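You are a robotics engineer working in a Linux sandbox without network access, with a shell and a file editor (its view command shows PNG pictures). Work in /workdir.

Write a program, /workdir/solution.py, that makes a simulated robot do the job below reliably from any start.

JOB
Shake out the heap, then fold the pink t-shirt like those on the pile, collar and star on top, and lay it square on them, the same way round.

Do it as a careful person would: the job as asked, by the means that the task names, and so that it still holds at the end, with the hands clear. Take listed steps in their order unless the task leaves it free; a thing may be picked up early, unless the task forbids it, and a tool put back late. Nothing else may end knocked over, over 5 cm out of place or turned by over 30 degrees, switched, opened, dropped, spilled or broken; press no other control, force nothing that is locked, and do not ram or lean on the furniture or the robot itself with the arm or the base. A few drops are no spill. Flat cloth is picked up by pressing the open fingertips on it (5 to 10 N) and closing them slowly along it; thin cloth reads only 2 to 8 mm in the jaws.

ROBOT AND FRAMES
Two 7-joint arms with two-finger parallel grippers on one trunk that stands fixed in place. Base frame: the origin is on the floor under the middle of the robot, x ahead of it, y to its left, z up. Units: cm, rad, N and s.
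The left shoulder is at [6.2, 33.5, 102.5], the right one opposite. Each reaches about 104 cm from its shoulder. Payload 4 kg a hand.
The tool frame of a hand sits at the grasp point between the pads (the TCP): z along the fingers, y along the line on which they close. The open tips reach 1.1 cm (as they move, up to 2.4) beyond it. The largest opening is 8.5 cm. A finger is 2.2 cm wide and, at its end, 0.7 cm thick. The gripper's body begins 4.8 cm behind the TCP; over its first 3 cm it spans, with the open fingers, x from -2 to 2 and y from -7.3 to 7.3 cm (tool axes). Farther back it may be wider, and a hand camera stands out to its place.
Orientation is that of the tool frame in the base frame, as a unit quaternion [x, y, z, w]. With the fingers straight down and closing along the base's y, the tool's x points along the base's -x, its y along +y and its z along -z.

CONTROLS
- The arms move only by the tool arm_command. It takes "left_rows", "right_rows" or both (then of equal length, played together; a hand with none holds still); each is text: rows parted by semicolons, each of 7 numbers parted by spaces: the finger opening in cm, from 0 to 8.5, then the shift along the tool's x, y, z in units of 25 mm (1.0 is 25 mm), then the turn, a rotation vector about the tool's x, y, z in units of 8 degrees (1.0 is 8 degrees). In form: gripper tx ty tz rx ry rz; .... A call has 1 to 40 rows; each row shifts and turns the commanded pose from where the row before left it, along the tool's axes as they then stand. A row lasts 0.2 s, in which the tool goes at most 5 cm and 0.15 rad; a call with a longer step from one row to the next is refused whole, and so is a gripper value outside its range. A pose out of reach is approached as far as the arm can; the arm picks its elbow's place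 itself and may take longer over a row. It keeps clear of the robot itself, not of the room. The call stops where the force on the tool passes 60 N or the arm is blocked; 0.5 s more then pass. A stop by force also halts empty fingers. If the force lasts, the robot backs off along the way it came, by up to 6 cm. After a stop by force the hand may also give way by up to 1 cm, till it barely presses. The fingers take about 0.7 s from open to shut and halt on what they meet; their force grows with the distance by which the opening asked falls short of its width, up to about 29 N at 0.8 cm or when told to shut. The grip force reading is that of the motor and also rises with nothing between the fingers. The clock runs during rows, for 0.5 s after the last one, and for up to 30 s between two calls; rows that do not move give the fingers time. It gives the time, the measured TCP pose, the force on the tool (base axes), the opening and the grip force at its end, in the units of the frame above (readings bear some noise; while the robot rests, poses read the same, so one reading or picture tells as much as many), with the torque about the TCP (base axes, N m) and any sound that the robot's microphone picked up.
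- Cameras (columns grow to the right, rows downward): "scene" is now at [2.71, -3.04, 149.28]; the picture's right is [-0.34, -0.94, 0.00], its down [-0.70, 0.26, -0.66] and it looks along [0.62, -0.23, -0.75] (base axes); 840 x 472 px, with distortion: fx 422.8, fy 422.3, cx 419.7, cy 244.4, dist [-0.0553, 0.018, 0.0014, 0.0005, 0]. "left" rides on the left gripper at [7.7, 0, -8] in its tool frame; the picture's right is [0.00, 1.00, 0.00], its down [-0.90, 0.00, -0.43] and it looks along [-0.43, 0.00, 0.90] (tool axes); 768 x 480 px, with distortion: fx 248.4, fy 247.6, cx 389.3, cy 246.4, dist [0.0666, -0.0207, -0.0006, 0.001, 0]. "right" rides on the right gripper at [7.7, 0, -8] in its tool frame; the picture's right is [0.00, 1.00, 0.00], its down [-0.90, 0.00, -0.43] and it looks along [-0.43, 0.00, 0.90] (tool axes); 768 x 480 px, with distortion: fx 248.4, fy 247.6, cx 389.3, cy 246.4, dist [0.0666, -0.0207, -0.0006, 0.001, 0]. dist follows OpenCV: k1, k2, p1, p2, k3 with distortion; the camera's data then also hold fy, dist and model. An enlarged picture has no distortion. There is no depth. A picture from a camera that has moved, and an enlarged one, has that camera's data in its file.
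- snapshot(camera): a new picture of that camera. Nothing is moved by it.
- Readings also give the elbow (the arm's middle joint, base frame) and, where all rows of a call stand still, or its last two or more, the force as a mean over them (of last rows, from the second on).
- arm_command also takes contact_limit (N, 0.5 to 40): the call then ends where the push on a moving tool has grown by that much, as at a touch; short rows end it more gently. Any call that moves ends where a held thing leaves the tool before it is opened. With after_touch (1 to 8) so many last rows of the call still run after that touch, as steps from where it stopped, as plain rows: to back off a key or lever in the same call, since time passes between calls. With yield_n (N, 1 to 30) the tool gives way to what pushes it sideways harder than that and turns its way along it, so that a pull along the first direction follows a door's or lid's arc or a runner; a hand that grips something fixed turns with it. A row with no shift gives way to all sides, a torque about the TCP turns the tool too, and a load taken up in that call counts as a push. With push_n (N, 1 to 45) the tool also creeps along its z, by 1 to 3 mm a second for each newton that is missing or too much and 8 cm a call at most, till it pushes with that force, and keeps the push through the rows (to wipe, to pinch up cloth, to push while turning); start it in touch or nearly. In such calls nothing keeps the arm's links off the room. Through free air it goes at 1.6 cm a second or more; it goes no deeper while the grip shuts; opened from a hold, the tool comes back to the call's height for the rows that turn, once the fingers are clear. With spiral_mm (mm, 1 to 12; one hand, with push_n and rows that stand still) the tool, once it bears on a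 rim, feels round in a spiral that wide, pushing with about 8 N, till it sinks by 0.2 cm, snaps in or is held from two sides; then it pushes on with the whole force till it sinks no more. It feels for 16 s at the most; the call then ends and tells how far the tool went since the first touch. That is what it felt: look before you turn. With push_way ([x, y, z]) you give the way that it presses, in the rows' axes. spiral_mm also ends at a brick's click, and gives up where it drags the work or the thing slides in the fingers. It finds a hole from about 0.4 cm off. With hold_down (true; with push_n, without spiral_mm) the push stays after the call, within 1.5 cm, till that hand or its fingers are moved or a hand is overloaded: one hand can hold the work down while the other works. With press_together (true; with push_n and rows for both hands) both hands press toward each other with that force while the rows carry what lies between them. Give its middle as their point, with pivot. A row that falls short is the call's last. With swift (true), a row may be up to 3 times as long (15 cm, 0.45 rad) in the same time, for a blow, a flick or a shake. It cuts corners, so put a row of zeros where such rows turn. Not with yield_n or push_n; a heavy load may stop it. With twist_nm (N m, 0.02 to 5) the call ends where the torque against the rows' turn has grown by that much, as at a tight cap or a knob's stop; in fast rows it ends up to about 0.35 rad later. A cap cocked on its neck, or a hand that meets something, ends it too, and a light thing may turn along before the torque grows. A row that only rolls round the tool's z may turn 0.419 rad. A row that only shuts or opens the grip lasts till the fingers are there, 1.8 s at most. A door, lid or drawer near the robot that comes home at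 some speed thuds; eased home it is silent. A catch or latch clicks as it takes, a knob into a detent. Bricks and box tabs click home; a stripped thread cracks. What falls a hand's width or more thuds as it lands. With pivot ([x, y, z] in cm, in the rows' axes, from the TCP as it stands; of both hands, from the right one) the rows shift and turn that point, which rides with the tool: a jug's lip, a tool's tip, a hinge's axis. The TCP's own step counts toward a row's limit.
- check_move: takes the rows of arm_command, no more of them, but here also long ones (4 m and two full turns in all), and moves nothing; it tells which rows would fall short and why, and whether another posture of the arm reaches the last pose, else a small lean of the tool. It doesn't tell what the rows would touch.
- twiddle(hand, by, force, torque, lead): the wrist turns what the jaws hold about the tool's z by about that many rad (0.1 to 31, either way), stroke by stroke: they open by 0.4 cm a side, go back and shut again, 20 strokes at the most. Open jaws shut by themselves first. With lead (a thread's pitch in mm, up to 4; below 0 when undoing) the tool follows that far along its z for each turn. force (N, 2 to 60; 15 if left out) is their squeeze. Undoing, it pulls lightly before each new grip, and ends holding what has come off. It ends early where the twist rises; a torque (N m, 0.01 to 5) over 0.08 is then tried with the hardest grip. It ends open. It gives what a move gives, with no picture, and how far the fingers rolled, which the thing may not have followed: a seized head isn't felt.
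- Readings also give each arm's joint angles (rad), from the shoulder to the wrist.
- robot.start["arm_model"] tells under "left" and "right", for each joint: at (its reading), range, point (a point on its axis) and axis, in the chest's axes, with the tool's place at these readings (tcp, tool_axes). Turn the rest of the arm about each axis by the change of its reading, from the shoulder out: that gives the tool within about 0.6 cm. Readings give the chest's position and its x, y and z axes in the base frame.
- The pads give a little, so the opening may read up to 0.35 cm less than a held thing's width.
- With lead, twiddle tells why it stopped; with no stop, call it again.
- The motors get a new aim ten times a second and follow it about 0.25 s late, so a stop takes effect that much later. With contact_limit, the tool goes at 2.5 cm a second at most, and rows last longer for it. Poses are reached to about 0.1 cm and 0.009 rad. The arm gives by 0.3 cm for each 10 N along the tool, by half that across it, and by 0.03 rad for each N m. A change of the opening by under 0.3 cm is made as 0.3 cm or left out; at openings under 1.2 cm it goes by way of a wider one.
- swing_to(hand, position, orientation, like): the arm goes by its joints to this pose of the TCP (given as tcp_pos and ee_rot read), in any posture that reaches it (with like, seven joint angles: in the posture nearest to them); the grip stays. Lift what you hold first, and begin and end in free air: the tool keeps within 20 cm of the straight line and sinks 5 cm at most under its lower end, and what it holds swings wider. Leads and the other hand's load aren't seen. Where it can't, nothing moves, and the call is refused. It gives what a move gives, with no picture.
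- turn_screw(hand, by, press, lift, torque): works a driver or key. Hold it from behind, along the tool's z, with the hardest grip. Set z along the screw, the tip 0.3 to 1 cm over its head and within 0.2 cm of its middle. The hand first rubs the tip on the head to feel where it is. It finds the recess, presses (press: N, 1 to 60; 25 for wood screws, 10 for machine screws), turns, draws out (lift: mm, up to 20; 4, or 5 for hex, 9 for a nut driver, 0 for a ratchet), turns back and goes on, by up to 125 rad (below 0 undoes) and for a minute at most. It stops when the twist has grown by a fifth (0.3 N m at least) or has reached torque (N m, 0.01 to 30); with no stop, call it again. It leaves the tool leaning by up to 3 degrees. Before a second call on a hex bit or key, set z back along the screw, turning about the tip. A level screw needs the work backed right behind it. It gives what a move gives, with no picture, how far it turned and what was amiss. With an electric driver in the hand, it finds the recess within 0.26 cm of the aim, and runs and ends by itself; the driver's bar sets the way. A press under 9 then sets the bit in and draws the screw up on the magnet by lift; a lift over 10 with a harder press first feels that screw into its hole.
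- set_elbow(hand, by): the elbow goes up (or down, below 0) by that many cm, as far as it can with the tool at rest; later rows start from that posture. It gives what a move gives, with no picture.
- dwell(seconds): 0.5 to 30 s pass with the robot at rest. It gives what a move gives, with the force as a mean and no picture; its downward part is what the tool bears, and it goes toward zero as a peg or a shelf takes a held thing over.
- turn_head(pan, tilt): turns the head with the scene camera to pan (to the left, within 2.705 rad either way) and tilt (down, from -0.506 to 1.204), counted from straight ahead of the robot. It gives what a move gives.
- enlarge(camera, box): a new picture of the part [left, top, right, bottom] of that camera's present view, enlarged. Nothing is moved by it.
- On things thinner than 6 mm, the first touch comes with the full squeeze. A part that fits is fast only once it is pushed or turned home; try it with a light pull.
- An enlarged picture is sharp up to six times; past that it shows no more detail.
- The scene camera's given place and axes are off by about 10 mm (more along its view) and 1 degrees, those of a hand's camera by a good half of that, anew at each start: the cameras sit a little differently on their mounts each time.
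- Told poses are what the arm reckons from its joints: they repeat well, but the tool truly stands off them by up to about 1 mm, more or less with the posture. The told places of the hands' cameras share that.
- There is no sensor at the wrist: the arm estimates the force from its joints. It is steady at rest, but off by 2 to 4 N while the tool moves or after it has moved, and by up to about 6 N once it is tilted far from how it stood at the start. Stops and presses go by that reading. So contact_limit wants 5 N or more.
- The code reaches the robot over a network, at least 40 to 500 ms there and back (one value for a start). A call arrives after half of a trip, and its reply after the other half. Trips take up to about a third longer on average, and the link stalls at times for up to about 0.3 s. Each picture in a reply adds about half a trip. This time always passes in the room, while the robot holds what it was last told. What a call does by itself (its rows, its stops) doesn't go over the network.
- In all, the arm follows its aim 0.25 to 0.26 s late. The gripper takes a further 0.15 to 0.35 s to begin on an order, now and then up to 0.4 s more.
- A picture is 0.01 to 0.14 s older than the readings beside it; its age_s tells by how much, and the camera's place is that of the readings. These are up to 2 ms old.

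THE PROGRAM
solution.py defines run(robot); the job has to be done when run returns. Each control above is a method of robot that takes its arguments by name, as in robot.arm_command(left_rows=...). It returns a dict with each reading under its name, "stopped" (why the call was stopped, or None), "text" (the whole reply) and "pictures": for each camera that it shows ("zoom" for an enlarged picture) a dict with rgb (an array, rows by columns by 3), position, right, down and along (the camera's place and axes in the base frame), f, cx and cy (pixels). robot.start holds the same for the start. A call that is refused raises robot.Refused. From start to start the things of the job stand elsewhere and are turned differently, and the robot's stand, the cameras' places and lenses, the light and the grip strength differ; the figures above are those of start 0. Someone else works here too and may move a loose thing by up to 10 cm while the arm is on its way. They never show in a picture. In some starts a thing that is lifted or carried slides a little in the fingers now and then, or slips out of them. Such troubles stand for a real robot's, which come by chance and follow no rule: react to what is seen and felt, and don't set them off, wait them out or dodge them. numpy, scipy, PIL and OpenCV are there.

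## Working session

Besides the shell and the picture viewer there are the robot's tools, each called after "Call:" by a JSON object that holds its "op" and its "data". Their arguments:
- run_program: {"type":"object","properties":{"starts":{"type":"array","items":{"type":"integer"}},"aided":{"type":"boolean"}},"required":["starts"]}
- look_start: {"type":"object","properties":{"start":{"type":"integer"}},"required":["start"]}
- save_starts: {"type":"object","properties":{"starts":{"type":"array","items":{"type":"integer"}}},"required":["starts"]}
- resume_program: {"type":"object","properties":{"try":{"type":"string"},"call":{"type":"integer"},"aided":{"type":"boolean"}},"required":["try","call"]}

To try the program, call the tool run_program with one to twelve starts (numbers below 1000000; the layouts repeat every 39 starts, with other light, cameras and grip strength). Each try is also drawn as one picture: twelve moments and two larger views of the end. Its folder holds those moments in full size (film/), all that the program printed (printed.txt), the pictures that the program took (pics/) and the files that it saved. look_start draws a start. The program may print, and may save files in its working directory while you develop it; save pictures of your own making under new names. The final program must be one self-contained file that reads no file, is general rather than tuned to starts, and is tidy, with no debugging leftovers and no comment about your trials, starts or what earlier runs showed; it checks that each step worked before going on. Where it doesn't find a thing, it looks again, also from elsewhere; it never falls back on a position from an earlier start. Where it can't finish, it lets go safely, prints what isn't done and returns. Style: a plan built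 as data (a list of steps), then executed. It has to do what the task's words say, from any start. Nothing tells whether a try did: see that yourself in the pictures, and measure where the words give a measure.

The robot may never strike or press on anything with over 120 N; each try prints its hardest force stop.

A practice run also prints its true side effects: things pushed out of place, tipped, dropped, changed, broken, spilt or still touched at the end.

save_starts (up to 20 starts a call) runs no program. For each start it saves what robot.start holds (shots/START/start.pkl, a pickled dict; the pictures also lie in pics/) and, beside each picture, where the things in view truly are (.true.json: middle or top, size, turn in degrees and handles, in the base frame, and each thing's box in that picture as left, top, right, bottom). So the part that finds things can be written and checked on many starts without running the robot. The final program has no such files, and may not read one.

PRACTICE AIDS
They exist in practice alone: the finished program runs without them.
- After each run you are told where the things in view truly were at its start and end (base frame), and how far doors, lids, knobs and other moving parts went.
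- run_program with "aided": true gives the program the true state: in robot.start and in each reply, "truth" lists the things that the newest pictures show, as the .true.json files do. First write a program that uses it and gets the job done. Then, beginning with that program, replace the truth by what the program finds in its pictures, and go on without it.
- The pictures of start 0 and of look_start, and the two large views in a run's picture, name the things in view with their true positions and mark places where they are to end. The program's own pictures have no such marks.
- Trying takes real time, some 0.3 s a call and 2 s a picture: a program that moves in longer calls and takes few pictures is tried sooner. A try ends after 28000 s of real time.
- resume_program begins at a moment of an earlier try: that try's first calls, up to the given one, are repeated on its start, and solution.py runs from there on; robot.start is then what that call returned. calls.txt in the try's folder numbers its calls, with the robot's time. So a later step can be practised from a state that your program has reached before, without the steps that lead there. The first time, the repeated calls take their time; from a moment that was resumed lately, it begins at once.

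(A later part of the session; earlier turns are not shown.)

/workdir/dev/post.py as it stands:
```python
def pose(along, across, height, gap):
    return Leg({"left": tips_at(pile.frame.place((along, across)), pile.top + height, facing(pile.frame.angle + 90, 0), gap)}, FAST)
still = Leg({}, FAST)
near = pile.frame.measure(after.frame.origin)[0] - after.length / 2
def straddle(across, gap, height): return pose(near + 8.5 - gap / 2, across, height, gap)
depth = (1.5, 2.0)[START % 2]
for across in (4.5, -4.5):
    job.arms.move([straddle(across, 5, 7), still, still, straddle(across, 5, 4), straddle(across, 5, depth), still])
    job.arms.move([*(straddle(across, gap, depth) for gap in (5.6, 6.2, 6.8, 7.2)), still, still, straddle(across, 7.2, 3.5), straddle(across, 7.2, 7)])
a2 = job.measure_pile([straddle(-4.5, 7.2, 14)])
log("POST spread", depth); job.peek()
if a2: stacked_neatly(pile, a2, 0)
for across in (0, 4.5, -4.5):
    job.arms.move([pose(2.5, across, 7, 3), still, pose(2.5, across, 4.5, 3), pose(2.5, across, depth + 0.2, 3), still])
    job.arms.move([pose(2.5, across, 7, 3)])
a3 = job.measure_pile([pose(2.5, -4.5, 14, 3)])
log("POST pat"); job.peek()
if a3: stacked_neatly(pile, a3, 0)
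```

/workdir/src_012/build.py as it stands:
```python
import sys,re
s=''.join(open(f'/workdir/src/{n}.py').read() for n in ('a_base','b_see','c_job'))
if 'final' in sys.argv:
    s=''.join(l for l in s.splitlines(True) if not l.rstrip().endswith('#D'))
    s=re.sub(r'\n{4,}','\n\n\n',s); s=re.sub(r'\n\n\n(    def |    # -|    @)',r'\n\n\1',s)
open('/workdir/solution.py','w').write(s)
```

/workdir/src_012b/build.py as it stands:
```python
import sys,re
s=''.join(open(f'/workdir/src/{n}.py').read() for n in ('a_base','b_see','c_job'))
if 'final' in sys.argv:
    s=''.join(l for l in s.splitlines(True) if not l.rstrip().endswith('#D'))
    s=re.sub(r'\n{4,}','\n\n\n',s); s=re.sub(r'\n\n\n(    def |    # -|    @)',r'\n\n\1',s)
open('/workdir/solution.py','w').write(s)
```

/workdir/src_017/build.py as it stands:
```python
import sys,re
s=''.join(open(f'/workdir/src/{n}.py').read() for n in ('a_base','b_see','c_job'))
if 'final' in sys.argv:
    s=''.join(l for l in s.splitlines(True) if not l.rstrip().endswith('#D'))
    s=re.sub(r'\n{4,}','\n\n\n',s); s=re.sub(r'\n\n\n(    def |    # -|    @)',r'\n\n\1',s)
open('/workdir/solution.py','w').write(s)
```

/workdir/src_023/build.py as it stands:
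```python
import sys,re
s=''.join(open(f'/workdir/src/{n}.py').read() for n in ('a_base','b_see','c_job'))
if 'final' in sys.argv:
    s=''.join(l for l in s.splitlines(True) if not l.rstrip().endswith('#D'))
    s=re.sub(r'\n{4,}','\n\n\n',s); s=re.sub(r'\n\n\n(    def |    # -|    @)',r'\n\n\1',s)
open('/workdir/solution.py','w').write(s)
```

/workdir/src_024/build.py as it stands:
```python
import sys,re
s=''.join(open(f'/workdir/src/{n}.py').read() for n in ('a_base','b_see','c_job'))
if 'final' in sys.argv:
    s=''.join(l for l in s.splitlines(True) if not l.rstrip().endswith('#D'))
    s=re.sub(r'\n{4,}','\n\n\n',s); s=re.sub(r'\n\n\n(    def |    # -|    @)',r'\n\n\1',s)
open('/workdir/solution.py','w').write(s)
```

```bash
cd /workdir; sed -n 371,730p src/c_job.py
```

```text
        left_end = min(self.pile_edge - 7, 8.0)
        start, end = (-20.0, left_end) if by_hem else (left_end, -20.0)

        def at(y, height, turned=1.0):
            line = way(90 + 90 * turned) * span / 2
            centre = np.array([HANG_X + turned * (FRONT + 5 + span / 2 - HANG_X), y])
            lean = np.interp(height, (10, 40), (0, 25))
            return Leg({"left": carrying("left", centre + line, TABLE + height, -15 + 45 * turned, lean, np.interp(y, (-26, 8), (-35, -15)) * turned),
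                        "right": carrying("right", centre - line, TABLE + height, 15 + 25 * turned, 25, 0.8 * lean * turned)}, 8.0)

        way_on = np.sign(end - start)
        legs = [at((self.middle + start) / 2, length + 4, 0.5), at(start, length + 2)]
        if by_hem:
            legs += [at(start - 6, length - 6), at(start - 6, 22), at((start + end) / 2, 9)]
        else:
            legs += [at(start, length), at(start + 3 * way_on, length - 3.5), at(end, length - abs(end - start) - 2)]
        self.lay(legs + [at(end, 2.5), at(end, 0.5)])

    def shows(self, patterns):
        """The frames in which the outline shows one of the patterns, the likeliest first; mostly it lies the way it was laid."""
        weights = {None: 1.0} if self.laid is None else {None: 1.3, self.laid: 0.62}
        matches = sorted(((weights[about] * misfit, frame) for about in weights for pattern in patterns
                          for misfit, frame in self.shirt.matches(pattern, about)), key=lambda match: match[0])
        log("SHOWS", len(patterns), [(round(float(m), 2), round(f.angle)) for m, f in matches[:3]])  #D
        return [frame for misfit, frame in matches[:3] if misfit < 1.1]

    def hem_pinches(self):
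        """Pinches of the hem's corners, if the hem shows; one that is hard to get at is taken farther along the hem."""
        for frame in self.shows([HEM]):
            corners = [self.shirt.corner(frame.place((LENGTH, side * HALF_WIDTH)), unit(-1.2 * frame.along - side * frame.across)) for side in (1, -1)]
            corners.sort(key=lambda corner: corner[1])
            for inset in (0, 2.5, 5):
                cost, pinches = self.pair_pinches([corners[0] + inset * unit(corners[1] - corners[0]), corners[1]])
                log("hem", inset, cost)  #D
                if cost < HIGHEST_COST:
                    return pinches

    def shoulder_pinches(self):
        """Pinches of the shoulders, if the top edge shows."""
        for frame in self.shows(TOPS):
            for down, across in ((6.9, 15.0), (6.2, 12.5)):
                cost, pinches = self.pair_pinches([self.shirt.near(frame.place((down, side * across))) for side in (1, -1)])
                log("top", across, cost)  #D
                if cost < HIGHEST_COST:
                    return pinches

    def corner_pinches(self):
        """Pinches of the two ends of a trailed shirt, or of two neighbouring corners of a half open one."""
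        wanted = 60 if self.holds[-1] == "one hand" else 2 * HALF_WIDTH
        choices = []
        for points in itertools.combinations([xy for xy, _ in self.shirt.tips()], 2):
            apart = distance(*points)
            repeated = len(self.let_go_at) == 2 and all(distance(self.let_go_at, point).min() < 6 for point in points)
            if apart > 24 and not repeated:
                like_hem = wanted < 60 and apart < 31 and self.shirt.straight(*points)
                choices.append((abs(apart - wanted) - 4 * like_hem + self.chance.uniform(0, 2 + len(self.holds) / 2), points))
        best = (np.inf, None)
        for misfit, points in sorted(choices, key=lambda choice: choice[0]):
            if misfit < best[0]:
                cost, pinches = self.pair_pinches(points)
                if cost < HIGHEST_COST and misfit + cost / 2 < best[0]:
                    best = (misfit + cost / 2, pinches)
        return best[1]

    def repeats(self, hold):
        return len(list(itertools.takewhile(hold.__eq__, reversed(self.holds))))

    def face_down(self):
        return not self.shirt.star and (self.laid == 0 or area(self.shirt.mask) > 1000)

    def star_ahead(self, pinches):
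        """Whether the star is to be expected on the robot's side when the shirt is lifted by these pinches."""
        left, right = (pinches[hand].xy for hand in HANDS)
        body_beyond = (self.shirt.points.mean(0) - left) @ way(bearing(left - right) - 90) > 0
        return body_beyond == self.face_down()

    def spread_by_hem(self, pinches):
        self.holds.append("hem")
        span, _, star = self.hold_up(pinches, 21, 30, 46)
        if star:
            self.lay_sideways(span, LENGTH - 2, True)
        else:
            self.lay_forwards(span)
        self.laid = 90 if star else 0

    def spread_by_shoulders(self, pinches):
        self.holds.append("shoulders")
        under_collar = self.face_down() and self.star_ahead(pinches)
        span, _, star = self.hold_up(pinches, 23, 34, 43)
        if star or under_collar:
            self.lay_backwards(span, LENGTH - 6.5, self.lane)
        else:
            self.lay_sideways(span, LENGTH - 6.5, False)
        self.laid = 0 if star or under_collar else 90

    def spread_by_corners(self, pinches):
        self.holds.append("corners")
        apart = distance(pinches["left"].xy, pinches["right"].xy)
        span, length, _ = self.hold_up(pinches, apart - 4, min(apart + 12, 54), 38 if apart > 33 else 46)
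        self.lay_backwards(min(span, self.pile_edge + 31), np.clip(length, 18, 38))

    def spread(self):
        """Takes the shirt by the best two places that show, and lays it down more open than it was.

        Hem and shoulders take turns, as each hold smooths the other end. The shirt comes to lie face down
        with the hem at the back if it hangs by the hem with the star away, or by the shoulders with the star ahead.
        """
        if not self.on_table():
            return self.fetch()
        choices = [(-2.9, self.shake_by_corner, ())]
        if "one hand" in self.holds[-10:]:
            if pinches := self.hem_pinches():
                choices.append((2 * (not self.star_ahead(pinches)) - 1.5 * self.repeats("hem"), self.spread_by_hem, [pinches]))
            if pinches := self.shoulder_pinches():
                choices.append((2 * self.star_ahead(pinches) - 1.5 * self.repeats("shoulders") - 0.1, self.spread_by_shoulders, [pinches]))
            if max(choice[0] for choice in choices) < -1.2 and self.repeats("corners") < 4 and (pinches := self.corner_pinches()):
                choices.append((-1.2, self.spread_by_corners, [pinches]))
        _, action, arguments = max(choices, key=lambda choice: choice[0])
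        log({"spread_by_hem": "HEM", "spread_by_shoulders": "TOP", "spread_by_corners": "PAIR"}.get(action.__name__, "SINGLE"), self.face_down(), [(c[0], c[1].__name__[10:]) for c in choices[1:]])  #D
        action(*arguments)

    def lies_flat(self):
        """Whether the shirt lies open, smooth and face down, with the hem at the back; notes its frame.

        A tucked collar tip or a small wrinkle passes only when several tries have not got rid of it.
        """
        if not self.outline(0.5) or self.shirt.star or area(self.shirt.mask) < 900:
            return False
        misfit, frame = self.shirt.matches(HEM)[0]
        neck_misfit, neck = self.shirt.fit(NECK, frame)
        hem = frame.place((LENGTH, 0))
        self.frame = Frame(neck.origin, bearing(hem - neck.origin))
        off = self.lane.measure(hem) - (HEM_X, 0)
        downs, acrosses = self.frame.measure(self.shirt.points).T
        narrowest = min(sum(self.half_widths((22, 30, 37, 41), side) for side in (1, -1)))
        log("FLAT?", misfit, "neck", neck_misfit, "off", off, self.frame.angle - self.lane.angle, "long", distance(hem, neck.origin), "top", downs.min(), "sleeves", acrosses.min(), acrosses.max(), "narrowest", narrowest)  #D
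        lenience = np.clip((self.holds.count("hem") - 2) / 3, 0, 1)
        return (misfit < 1.1 and neck_misfit < 0.95 + 0.5 * lenience and distance(hem, neck.origin) > LENGTH - 2.6 and downs.min() > -2
                and narrowest > 2 * HALF_WIDTH - 0.3 - 1.5 * lenience and min(acrosses.max(), -acrosses.min()) > HALF_WIDTH + 2.2
                and abs(off[0]) < 3 and -1.8 < off[1] < 3.5 and abs(self.frame.angle - self.lane.angle) < 8)

    # ------------------------------------------------------------ folding

    def side_edge(self, down, side):
        """The place on the shirt's left (1) or right (-1) edge at that distance from the collar."""
        inner, outward = self.frame.place((down, 0)), side * self.frame.across
        return inner + self.shirt.edge(inner, outward) * outward

    def half_widths(self, downs, side):
        return np.array([side * self.frame.measure(self.side_edge(down, side))[1] for down in downs])

    def far_end(self, across=0.0):
        """How far from the collar the cloth ends."""
        return np.median([15 + self.shirt.edge(self.frame.place((15, across + step)), self.frame.along) for step in (-2, 0, 2)])

    def turned_in(self, corners, sides):
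        """Whether the shirt is in its place, with the hem's corners and the sides of just these hands turned in."""
        if not self.outline(1.0) or self.shirt.star:
            return False
        end = self.far_end()
        collar = [10 - self.shirt.edge(self.frame.place((10, across)), -self.frame.along) for across in (-4, 4)]
        right = end > LENGTH - 4 and max(np.abs(collar)) < 3.2
        for hand in HANDS:
            downs = np.linspace(6, end - 3, 12)
            excess = self.half_widths(downs, SIDE[hand]) - self.fold
            log("EDGES", hand, np.round(excess, 1), end, np.round(collar, 1))  #D
            right &= -5 < excess[-1] < 1.0 if hand in corners else excess[-1] > 3.5
            if hand in sides:
                right &= excess.max() < 2.0 and excess[downs < 23].min() > -2.2
            else:
                right &= excess[downs < 20].max() > 6
        return right

    def side_pinch(self, hand, edge, heading, bites):
        """A pinch of the edge on the hand's own side, leaning no more than reach demands; after a miss, with the second bite."""
        bite = bites[self.misses > 0]
        for lean in range(0, 65, 2):
            pinch = edge_pinch(edge, SIDE[hand] * way(heading + 90), facing(heading, lean, -SIDE[hand] * bite.tilt), bite, TABLE - 0.15)
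            if in_reach(hand, opened(pinch)):
                break
        return pinch

    def held_at(self, hand, pinch, across, height, tilt, short):
        """The pose that holds the pinched cloth at that distance from the middle line and so much nearer to the collar."""
        place = self.frame.place((self.frame.measure(pinch.xy)[0] - short, SIDE[hand] * across))
        fingers = pinch.rot.apply([0, 0, 1]) - SIDE[hand] * np.tan(np.radians(tilt)) * np.r_[self.frame.across, 0]
        return reaching(hand, place, TABLE + height, fingers, pinch.rot.apply([1, 0, 0]))

    def turning_in(self, hand, pinch, fold, height, tilt, short):
        """Legs that carry a pinched edge over the fold line, and how far from the middle line they end."""
        radius = SIDE[hand] * self.frame.measure(pinch.xy)[1] - fold
        return [Leg({hand: self.held_at(hand, pinch, fold + radius * (1 - 2 * share), height * share + (0.55 * radius + 0.5) * rise,
                                        tilt * share, short * share)}, 4.5) for share, rise, _ in arc(6)], fold - radius

    def fold_corner(self, hand, heading, height):
        """Turns a corner of the hem in."""
        self.outline(0.5)
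        self.laid = None
        pinch = self.side_pinch(hand, self.side_edge(self.far_end(12 * SIDE[hand]) - 2.0, SIDE[hand]), heading, SIDE_BITES)
        self.pinch({hand: pinch})
        self.lay(self.turning_in(hand, pinch, CORNER_FOLD, height, 14, 1.5)[0], {hand: -1.5 * SIDE[hand] * self.frame.across})

    def flap_edge(self, hand):
        """How far from the middle line the side that the hand is turning in is folded."""
        pink, _ = colours(from_above(self.picture(hand), TABLE + 1.1))
        flaps = blobs(pink, 20)
        if not flaps:
            raise Trouble("the fold is not in view")
        flap, starts = Outline(flaps[0]), self.frame.place(patch((11, 13, 15, 17), (3 * SIDE[hand],)))
        log("EDGE", np.array([round(3 + flap.edge(self.frame.place((d, 3 * SIDE[hand])), SIDE[hand] * self.frame.across), 1) for d in range(7, 24, 2)]))  #D
        return 3 + np.median([flap.edge(start, SIDE[hand] * self.frame.across) for start in starts])

    def fold_side(self, hand, height):
        """Folds a side of the shirt over its back by the sleeve, till the fold is seen to lie right."""
        downs, acrosses = self.frame.measure(self.outline(0.5).points).T
        out = np.where(downs < 24, SIDE[hand] * acrosses, 0)
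        edge = self.side_edge(downs[out > out.max() - 3].mean(), SIDE[hand])
        edge[1] = min(edge[1], self.pile_edge - 4)
        pinch = self.side_pinch(hand, edge, self.frame.angle, SIDE_BITES)
        self.pinch({hand: pinch})
        legs, across = self.turning_in(hand, pinch, self.fold - 0.3, height + 1.8, 0, 1.0)
        self.arms.move(legs)
        for _ in range(3):
            self.check_hold([hand])
            excess = self.flap_edge(hand) - self.fold
            log("FLAP", hand, across, excess)  #D
            if excess < 0.4:
                break
            across -= 1.7 * min(excess, 2.5)
            self.arms.move([Leg({hand: self.held_at(hand, pinch, across, height + 1.8, 0, 1.0)}, GENTLE)])
        self.lay([Leg({hand: self.held_at(hand, pinch, across, height, 0, 1.0)}, GENTLE)])

    def fold_hem(self):
        """Lays the hem half of the strip on the collar half."""
        self.outline(1.0)
        frame, grip = self.frame, min(self.far_end(2 * side) for side in (1, -1)) - 2.9
        pinches = {hand: self.side_pinch(hand, self.side_edge(grip, SIDE[hand]), frame.angle - 20 * SIDE[hand], HEM_BITES[hand]) for hand in HANDS}
        short = np.clip(2 * self.folded_length + FOLD_ROUND - self.far_end(), 0.5, 5)
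        run = grip - short - 2.9
        left, right = (frame.measure(pinches[hand].xy)[1] for hand in HANDS)

        def at(share, height, pitch, tilt, spread):
            ahead = np.r_[np.cos(np.radians(pitch)) * frame.along, np.sin(np.radians(pitch))]
            middle, half = (left + right) / 2 * (1 - share), max((left - right) / 2 + spread, 1.3)
            fingers = {"left": slanted(frame.angle, 28 - 46 * share, -min(tilt, 25 + 120 * share)), "right": slanted(frame.angle, 28 - 28 * share, tilt)}
            return Leg({hand: reaching(hand, frame.place((grip - share * run, middle + SIDE[hand] * half)), TABLE + height,
                                       fingers[hand], ahead) for hand in HANDS}, 4.5)

        legs = [at(*stop) for stop in HEM_PATH]
        self.pinch({"right": pinches["right"]}, at(0.1, 12, 10, 15, 7).poses["left"]._replace(gap=4.0))
        self.arms.move([Leg({"right": raised(self.arms.told["right"], 0.8)}, FAST), Leg({"right": legs[0].poses["right"]}, BRISK)])
        self.pinch({"left": pinches["left"]}, legs[0].poses["right"])
        self.check_hold(HANDS)
        legs.insert(0, Leg({"left": raised(self.arms.told["left"], 0.8)}, FAST))
        self.lay(legs, {hand: 1.0 * SIDE[hand] * frame.across for hand in HANDS})

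    def bundled(self):
        """Whether the shirt is folded to about the size of those on the pile."""
        if not self.outline(2.5) or self.shirt.star:
            return False
        frame, length, width = self.shirt.box()
        log("BUNDLE", self.frame.measure(frame.origin), frame.angle - self.frame.angle, length - self.pile.length, width - self.pile.width, area(self.shirt.mask) / (length * width), self.far_end())  #D
        return (-3.6 < length - self.folded_length < 0.8 and abs(width - self.folded_width) < 2.2 and abs(frame.angle - self.frame.angle) < 8
                and 0.91 < area(self.shirt.mask) / (length * width) < 1.04)

    def stack(self):
        """Lifts the shirt by its fold and lays it on the pile collar first, which turns the star up."""
        self.outline(2.5)
        frame = self.frame
        middle = frame.measure(self.shirt.box()[0].origin)[1]
        ends = [self.far_end(middle + side * FOLD_GRIP) for side in (1, -1)]
        drop = np.mean(ends) - FOLD_BITE
        self.pile = pile = self.measure_pile() or self.pile
        by_extractor = frame.place((drop, middle))[1] < EXTRACTOR[1][1] + 21.5
        splay = dict(zip(HANDS, (32, 12) if by_extractor else (22, 33)))

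        def grip(hand, axes, pitch):
            inward = np.r_[-SIDE[hand] * axes.across, 0]
            down = np.r_[np.sin(np.radians(pitch)) * axes.along, -np.cos(np.radians(pitch))]
            return aimed(down + np.tan(np.radians(splay[hand])) * inward, -inward)

        def at(axes, along, across, height, pace=4.5, gap=0.0):
            """Fingers that pitch forward for reach throw the hanging cloth ahead, so they stay back by as much."""
            throw = np.interp(height - pile.top, (2, 10), (0, 2.5))
            for pitch in range(0, 86, 2):
                poses = {hand: tips_at(axes.place((along - throw * np.sin(np.radians(share * pitch)), across + SIDE[hand] * FOLD_GRIP)),
                                       height, grip(hand, axes, share * pitch), gap) for hand, share in zip(HANDS, (0.6, 1))}
                if all(in_reach(hand, pose) for hand, pose in poses.items()):
                    break
            return Leg(poses, pace)

        self.pinch({hand: edge_pinch(frame.place((end, middle + SIDE[hand] * FOLD_GRIP)), frame.along, grip(hand, frame, 0),
                                     Bite(-1.4, end - drop, end - drop, 0), TABLE + 0.2) for hand, end in zip(HANDS, ends)})
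        last = (FOLD_BITE - drop) / 2 + 0.3
        first = min(last + drop - 0.1, MIRROR[0][0] - 5 - pile.frame.origin[0])
        if START % 3 == 0: first -= 1.8  #D
        high = pile.top + drop + 3
        self.arms.move([at(frame, drop, middle, TABLE + 3), at(frame, drop - 3, middle, TABLE + 12), at(frame, drop - 7, middle, high),
                        at(pile.frame, first - 3, 0, high, BRISK), at(pile.frame, first + 0.5, 0, high - 1)] + [Leg({}, FAST)] * 7)
        self.check_hold(HANDS)
        legs = [at(pile.frame, first + (last - first) * share, 0, pile.top + 2.4 + (drop - 2.9) * height, GENTLE)
                for share, height in ((0, 1), (0.2, 0.82), (0.4, 0.63), (0.6, 0.45), (0.8, 0.27), (0.94, 0.12), (1, 0))]
        # The hands draw back as they open, so that the far fingers don't push a pleat into the top layer.
        legs += [at(pile.frame, last - (gap - 0.7) / 2, 0, pile.top + 2.4 - 0.15 * gap, gap=gap) for gap in (1.6, 2.4, 3.2, 4.0)]
        after = self.measure_pile(legs + self.releasing(legs[-1].poses, {hand: -2.0 * pile.frame.along for hand in HANDS}, 4.0))
        self.peek()  #D
        self.stacked = after is not None and stacked_neatly(pile, after, self.margin)
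        self.margin = 0.0
        log("STACKED", self.stacked)  #D
        if after is not None and os.path.exists("/workdir/dev/post.py"): exec(open("/workdir/dev/post.py").read(), dict(globals(), job=self, pile=pile, after=after))  #D
        if not self.stacked:
            raise Trouble("the shirt does not lie neatly on the pile")

    def clear_hands(self):
        self.arms.move(self.going({hand: self.parked(hand) for hand in HANDS}, self.rising()))

    def hands_clear(self):
        return all(distance(self.arms.measured(hand, 0).pos, self.parked(hand).pos) < 3 for hand in HANDS)


# What a step is called, what it does, and the test that shows it done. A step is repeated till its test is passed.
Step = namedtuple("Step", "name action done")
SPREADING = Step("spread it face down", Job.spread, Job.lies_flat)
FOLDING = [
    Step("turn the right corner in", lambda job: job.fold_corner("right", 1, 0.9), lambda job: job.turned_in(["right"], [])),
    Step("turn the left corner in", lambda job: job.fold_corner("left", -9, 1.5), lambda job: job.turned_in(HANDS, [])),
    Step("fold the right side in", lambda job: job.fold_side("right", 1.4), lambda job: job.turned_in(HANDS, ["right"])),
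    Step("fold the left side in", lambda job: job.fold_side("left", 2.2), lambda job: job.turned_in(HANDS, HANDS)),
    Step("fold the hem to the collar", Job.fold_hem, Job.bundled),
    Step("lay it on the pile", Job.stack, lambda job: job.stacked),
]
PLAN = [
    Step("find the pile and the heap", Job.look_round, lambda job: job.seen is not None),
    Step("shake out the heap", Job.shake_out, Job.shaken_out),
    SPREADING,
    *FOLDING,
    Step("take the hands away", Job.clear_hands, Job.hands_clear),
]


def run(robot):
    job = Job(robot)
    index, tries = 0, 0
    if robot.start["time_s"] > 1: scope = dict(globals(), job=job, G=globals()); exec(open("/workdir/dev/resume.py").read(), scope); index = scope["index"]  #D
    while index < len(PLAN):
        step = PLAN[index]
        if step.done(job):
            index, tries = index + 1, 0
        elif step in FOLDING and tries and (tries >= 3 or not PLAN[index - 1].done(job)):
            log("TROUBLE back to spreading from", step.name); job.peek()  #D
            index, tries = PLAN.index(SPREADING), 0
        elif tries >= (25 if step is SPREADING else 6) or step is SPREADING and job.arms.reading["time_s"] > TIME_ALLOWED:
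            job.attempt(Job.clear_hands)
            print("Not done:", "; ".join(step.name for step in PLAN[index:]))
            return
        else:
            log("STEP", step.name, job.arms.reading["time_s"])  #D
            job.attempt(step.action)
            tries += 1
```

```bash
cd /workdir; python src/build.py; cat dev/fake2.py | head -80; cat dev/t4.py; cat dev/t7.py
```

```text
"""Kinematic stand-in with persistent commanded pose; pictures come from an earlier run, outlines from a list."""
import pickle, copy, sys, numpy as np, cv2
from scipy.spatial.transform import Rotation as Rot
import kin, data
sys.path.insert(0,'/workdir')
import solution as S
from fake import segd
class Fake:
    class Refused(Exception): pass
    def __init__(s,n=0):
        s.start=pickle.load(open(f'/workdir/shots/{n}/start.pkl','rb')); s.r=copy.deepcopy(s.start); s.r.pop('pictures'); s.t=0
        s.q={h:np.array(s.start[h+'_joint angles']) for h in S.HANDS}
        s.cmd={h:(np.array(s.r[h+'_tcp_pos']),Rot.from_quat(s.r[h+'_ee_rot'])) for h in S.HANDS}; s.tag=''; s.boxes=[S.EXTRACTOR,S.MIRROR,S.SUNDRIES]
    def out(s): s.r['time_s']=round(s.t,1); return dict(s.r,text='',stopped=None,pictures={c:s.start['pictures'][c] for c in ('left','right','scene')})
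    def caps(s,h):
        p,R,P,_=kin.fk(h,s.q[h]); z=R[:,2]; x=R[:,0]; y=R[:,1]
        return [(P[1],P[3],5.5),(P[3],P[5],5),(P[5],p-z*12,4.7),(p-z*6-y*4,p-z*6+y*4,2.4),(p-z*9.5+x*7.7-y*3,p-z*9.5+x*7.7+y*3,2.3),(p-z*5,p+z*1.2,1.2)]
    def arm_command(s,swift=False,**k):
        H=[h for h in S.HANDS if h+'_rows' in k]
        rows={h:[list(map(float,x.split())) for x in k[h+'_rows'].split(';')] for h in H}
        n=len(rows[H[0]]); assert n<=40 and all(len(r)==n for r in rows.values()); worst=(0,); gap=(99,); q5=(9,); room=(99,); q7=(0,); jump=(0,)
        for i in range(n):
            for h in H:
                r=rows[h][i]; p,R=s.cmd[h]; f=3 if swift else 1
                assert 0<=r[0]<=8.5 and np.linalg.norm(r[1:4])*2.5<=5*f+1e-3 and np.radians(np.linalg.norm(r[4:])*8)<=.15*f+1e-4,r
                p=p+R.apply(np.array(r[1:4])*2.5); R=R*Rot.from_rotvec(np.radians(np.array(r[4:])*8)); s.cmd[h]=(p,R)
                q0=s.q[h]; q1=q0.copy(); q1[4]*=0.6; s.q[h],e=kin.ik(h,q1,p,R,20); info=(h,i,p.round().tolist(),s.q[h].round(2).tolist())
                worst=max(worst,(round(e,1),*info)); q5=min(q5,(round(s.q[h][5],2),*info)); q7=max(q7,(round(abs(s.q[h][6]),2),*info)); jump=max(jump,(round(abs(s.q[h]-q0).max(),2),*info))
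                t=np.linspace(0,1,6)[:,None]
                room=min(room,(round(min(S.gap_to_boxes((a+(b-a)*t,r),s.boxes) for a,b,r in s.caps(h)),1),*info))
                s.r[h+'_tcp_pos']=p.round(2).tolist(); s.r[h+'_ee_rot']=list(R.as_quat()); s.r[h+'_finger_gap']=max(r[0],.3); s.r[h+'_joint angles']=s.q[h].round(3).tolist()
            gap=min(gap,(round(min(segd(a,b,c,d)-r1-r2 for a,b,r1 in s.caps('left') for c,d,r2 in s.caps('right')),1),i,*[s.cmd[h][0].round().tolist() for h in S.HANDS]))
        for bad,name,v in ((worst[0]>.3,'IK',worst),(q5[0]<.25,'wrist',q5),(gap[0]<3.5,'gap',gap),(room[0]<1,'room',room),(q7[0]>2.85,'q7',q7),(jump[0]>.9,'jump',jump)):
            if bad: print('   !!!',s.tag,name,*v)
        s.t+=.7+.2*n; return s.out()
    def swing_to(s,hand,position,orientation,like):
        R=Rot.from_quat(orientation); s.q[hand],e=kin.ik(hand,like,position,R,100); s.cmd[hand]=(np.array(position),R); s.t+=3
        s.r[hand+'_tcp_pos']=position; s.r[hand+'_ee_rot']=orientation; s.r[hand+'_joint angles']=s.q[hand].round(3).tolist()
        if 'v' in sys.argv: print(hand,s.q[hand].round(2),e)
        return s.out()
    def __getattr__(s,n): return lambda **k: s.out()
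def outline(poly,frame):
    c=np.int32((frame.place(poly)-S.GRID[0,0])/S.CELL*16)[:,::-1]
    return S.Outline(cv2.fillPoly(np.zeros(S.GRID.shape[:2],np.uint8),[np.ascontiguousarray(c)],1,shift=4)>0)
def body(l,r,hem=44.5):
    half={'full':[(1.4,2),(0,5.2),(4.6,13.6),(11.5,24.7),(19.8,19),(18.6,15.5),(hem,15.5)],'tuck':[(1.4,2),(0,5.2),(4.6,13.6),(8.7,20.5),(18.6,15.5),(hem,15.5)],'in':[(1.4,2),(0,5.2),(2.3,9.3),(22,9.3),(hem,9.3 if hem<30 else S.CORNER_FOLD+.7)]}
    return np.array(half[l]+[(d,-v) for d,v in half[r][::-1]])
def job(py,yaw=0,px=66.5,n=0):
    R=Fake(n); J=S.Job(R); J.pile=P=S.Pile(S.Frame(np.array([px,py]),yaw),21.9,18.6,81.0,np.array([px,py]),np.array([[px,py]])); J.now=None
    S.find_shirt=lambda *a,**k:J.now; S.find_pile=lambda *a:P; S.mount_error=lambda p:np.zeros(6); S.starred_blob=lambda a,b:None; S.stacked_neatly=lambda a,b:True
    J.star=False; S.hanging=lambda p,t:(J.length,J.star); J.length=40
    J.now=outline(body('tuck','tuck'),S.Frame(np.array([47,-5]),0)); J.look_round(); c=S.pile_corners(P); R.boxes=R.boxes+[(np.r_[c.min(0)+1,77],np.r_[c.max(0)-1,81])]; return R,J
from fake2 import *
if 'v' not in sys.argv: S.log=lambda *a:None
for py,yaw,px,n in ((22.5,0,65.5,22),(39,-8,68,0),(39,11,68,13),(25,-11,68,39),(23.4,5,66,24),(26,7,67,24),(28,0,66,24)):
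  for sl in ('full',):
    print('==',py,yaw,sl); R,J=job(py,yaw,px,n); F=S.Frame(J.lane.place((S.HEM_X-44.5,0)),J.lane.angle); J.holds=['hem']
    R.tag='forwards'; J.lay_forwards(27)
    J.now=outline(body(sl,sl),F); assert J.lies_flat(); T=[R.t]; J.flap_edge=lambda h:9.9
    R.tag='corners'; J.fold_corner('right',1,.9); J.fold_corner('left',-9,1.5); T.append(R.t)
    R.tag='right'; J.fold_side('right',1.4); T.append(R.t); J.now=outline(body(sl,'in'),F)
    R.tag='left'; J.fold_side('left',2.2); T.append(R.t); J.now=outline(body('in','in'),F)
    R.tag='hem'; J.fold_hem(); T.append(R.t); J.now=outline(body('in','in',22.5),F)
    R.tag='stack'; J.stack(); J.clear_hands(); T.append(R.t); print('   times',np.diff(T).round(), F.origin.round(1), round(F.angle,1))
from fake2 import *
import data2, random
E=data2.surveys('/workdir/runs/006_start14')+data2.surveys('/workdir/runs/006_start18'); Sv=[data2.pic(e) for e in E]
er=np.array([-0.4,0.2,0.05,0.1,0.04,-1.35]); ld=lambda n:S.remounted(data2.load(f'/workdir/runs/008_start14/pics/{n}_left.png'),er)
good=[ld(n) for n in ('094','102','122','139')]
class F(Fake):
    def snapshot(s,camera):
        r=s.out()
        if camera=='left': r['pictures']['left']=s.pics.pop(0) if s.pics else random.choice(Sv+good*3)
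        return r
    def arm_command(s,**k):
        held=[h for h in S.HANDS if s.r[h+'_finger_gap']==.3]
        if held and random.random()<.1:
            for a in list(k):
                if 'rows' in a: n=k[a].count(';')+1
            n=random.randint(1,n); k={a:(';'.join(v.split(';')[:n]) if 'rows' in a else v) for a,v in k.items()}
            r=Fake.arm_command(s,**k); h=random.choice(held)
            if s.r[h+'_finger_gap']==.3: s.r[h+'_finger_gap']=0.
            return dict(s.out(),stopped='slip')
        return Fake.arm_command(s,**k)
S.mount_error=lambda p:np.zeros(6); S.TIME_ALLOWED=500
S.log=lambda *a: print(*a) if a[0] in('TROUBLE','STEP','TROUBLE back to spreading from') else None
for i in range(int(sys.argv[1]),int(sys.argv[2])):
    random.seed(i); R=F(14); R.pics=[ld(n) for n in ('076','081','084','087','091')]+Sv[:1]; S.run(R); print('end',R.t)
```

```bash
cd /workdir/dev; sed -i 's/S.stacked_neatly=lambda a,b:True/S.stacked_neatly=lambda *a:True/' fake2.py; time timeout 500 python t4.py 2>&1 | tail -40
```

```text
== 22.5 0 full
   !!! stack room 0.6 left 3 [59.0, 27.0, 84.0] [0.11, 0.74, 0.01, 1.46, -0.01, 0.94, -1.68]
   !!! stack room 0.6 left 3 [59.0, 18.0, 84.0] [0.27, 0.77, 0.0, 1.39, -0.0, 0.98, -1.84]
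   times [17. 13. 11. 19. 46.] [ 46.1 -11.7] 8.0
== 39 -8 full
   !!! stack room 0.6 left 3 [63.0, 44.0, 84.0] [-0.19, 0.82, 0.01, 1.29, -0.01, 1.03, -1.23]
   !!! stack room 0.6 left 3 [61.0, 35.0, 84.0] [-0.05, 0.77, 0.0, 1.39, -0.0, 0.98, -1.39]
   times [17. 13. 12. 19. 46.] [47.7 -3. ] 0.0
== 39 11 full
   !!! stack room 0.6 left 3 [61.0, 42.0, 84.0] [-0.16, 0.78, 0.02, 1.37, -0.01, 0.99, -1.58]
   !!! stack room 0.6 left 3 [63.0, 33.0, 84.0] [-0.01, 0.8, 0.0, 1.33, -0.0, 1.01, -1.75]
   times [17. 13. 12. 19. 47.] [47.7 -3. ] 0.0
== 25 -11 full
   !!! stack room 0.6 left 3 [63.0, 31.0, 84.0] [0.04, 0.8, 0.01, 1.33, -0.01, 1.01, -1.41]
   !!! stack room 0.6 left 3 [61.0, 22.0, 84.0] [0.2, 0.79, 0.0, 1.35, -0.0, 1.0, -1.58]
   times [17. 13. 11. 19. 45.] [ 46.3 -11. ] 7.1
== 23.4 5 full
   !!! stack room 0.6 left 3 [60.0, 27.0, 84.0] [0.11, 0.74, 0.01, 1.46, -0.01, 0.94, -1.75]
   !!! stack room 0.6 left 3 [60.0, 18.0, 84.0] [0.26, 0.79, 0.0, 1.35, -0.0, 1.0, -1.92]
   times [17. 13. 11. 19. 46.] [ 46.1 -11.7] 8.0
== 26 7 full
   !!! stack room 0.6 left 3 [60.0, 30.0, 84.0] [0.07, 0.76, 0.02, 1.43, -0.02, 0.96, -1.74]
   !!! stack room 0.6 left 3 [62.0, 21.0, 84.0] [0.22, 0.8, 0.0, 1.33, -0.0, 1.01, -1.9]
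   times [17. 13. 11. 19. 46.] [46.7 -9.1] 4.6
== 28 0 full
   !!! stack room 0.6 left 3 [60.0, 33.0, 84.0] [0.01, 0.74, 0.01, 1.45, -0.01, 0.94, -1.57]
   !!! stack room 0.6 left 3 [60.0, 24.0, 84.0] [0.17, 0.76, 0.0, 1.42, -0.0, 0.96, -1.74]
   times [17. 13. 11. 19. 46.] [47.7 -5.5] 0.0
real	0m15.673s
user	0m15.754s
sys	0m0.088s
```

```bash
cd /workdir/dev; time timeout 500 python t7.py 0 2 2>&1 | tail -40
```

```text
Setback: an arm stopped on its way, or the cloth slipped
TROUBLE an arm stopped on its way, or the cloth slipped
STEP spread it face down 229.3
   !!!  room 0.5 left 4 [89.0, 13.0, 119.0] [0.24, 0.77, 0.04, 0.63, -0.08, 0.82, 0.06]
Setback: an arm stopped on its way, or the cloth slipped
TROUBLE an arm stopped on its way, or the cloth slipped
STEP turn the right corner in 245.7
TROUBLE back to spreading from turn the right corner in
STEP spread it face down 254.3
Setback: an arm stopped on its way, or the cloth slipped
TROUBLE an arm stopped on its way, or the cloth slipped
STEP spread it face down 274.3
   !!!  wrist 0.22 left 9 [89.0, -9.0, 79.0] [0.22, 1.41, -0.54, 0.7, -0.0, 0.22, 0.67]
STEP spread it face down 293.0
STEP spread it face down 305.5
STEP spread it face down 318.2
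STEP spread it face down 334.5
   !!!  room 0.5 left 4 [89.0, 13.0, 119.0] [0.24, 0.77, 0.03, 0.63, -0.08, 0.82, 0.06]
STEP spread it face down 350.2
STEP turn the right corner in 362.9
TROUBLE back to spreading from turn the right corner in
STEP spread it face down 371.5
STEP turn the right corner in 389.4
TROUBLE back to spreading from turn the right corner in
STEP spread it face down 398.0
   !!!  wrist 0.22 left 9 [89.0, -9.0, 79.0] [0.22, 1.41, -0.55, 0.69, 0.02, 0.22, 0.65]
STEP spread it face down 416.7
STEP spread it face down 429.2
   !!!  room 0.5 left 4 [89.0, 13.0, 119.0] [0.23, 0.77, 0.03, 0.63, -0.07, 0.82, 0.06]
STEP spread it face down 444.9
   !!!  room 0.5 left 4 [89.0, 13.0, 119.0] [0.24, 0.77, 0.03, 0.63, -0.08, 0.82, 0.06]
Setback: an arm stopped on its way, or the cloth slipped
TROUBLE an arm stopped on its way, or the cloth slipped
STEP spread it face down 461.3
STEP spread it face down 477.4
Setback: an arm stopped on its way, or the cloth slipped
TROUBLE an arm stopped on its way, or the cloth slipped
STEP spread it face down 498.5
Not done: spread it face down; turn the right corner in; turn the left corner in; fold the right side in; fold the left side in; fold the hem to the collar; lay it on the pile; take the hands away
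end 517.0999999999998
real	0m45.678s
user	0m45.119s
sys	0m1.075s
```

```bash
cd /workdir; rm -rf src_025; cp -r src src_025; cp dev/post.py src_025/
```

```text
(no output)
```

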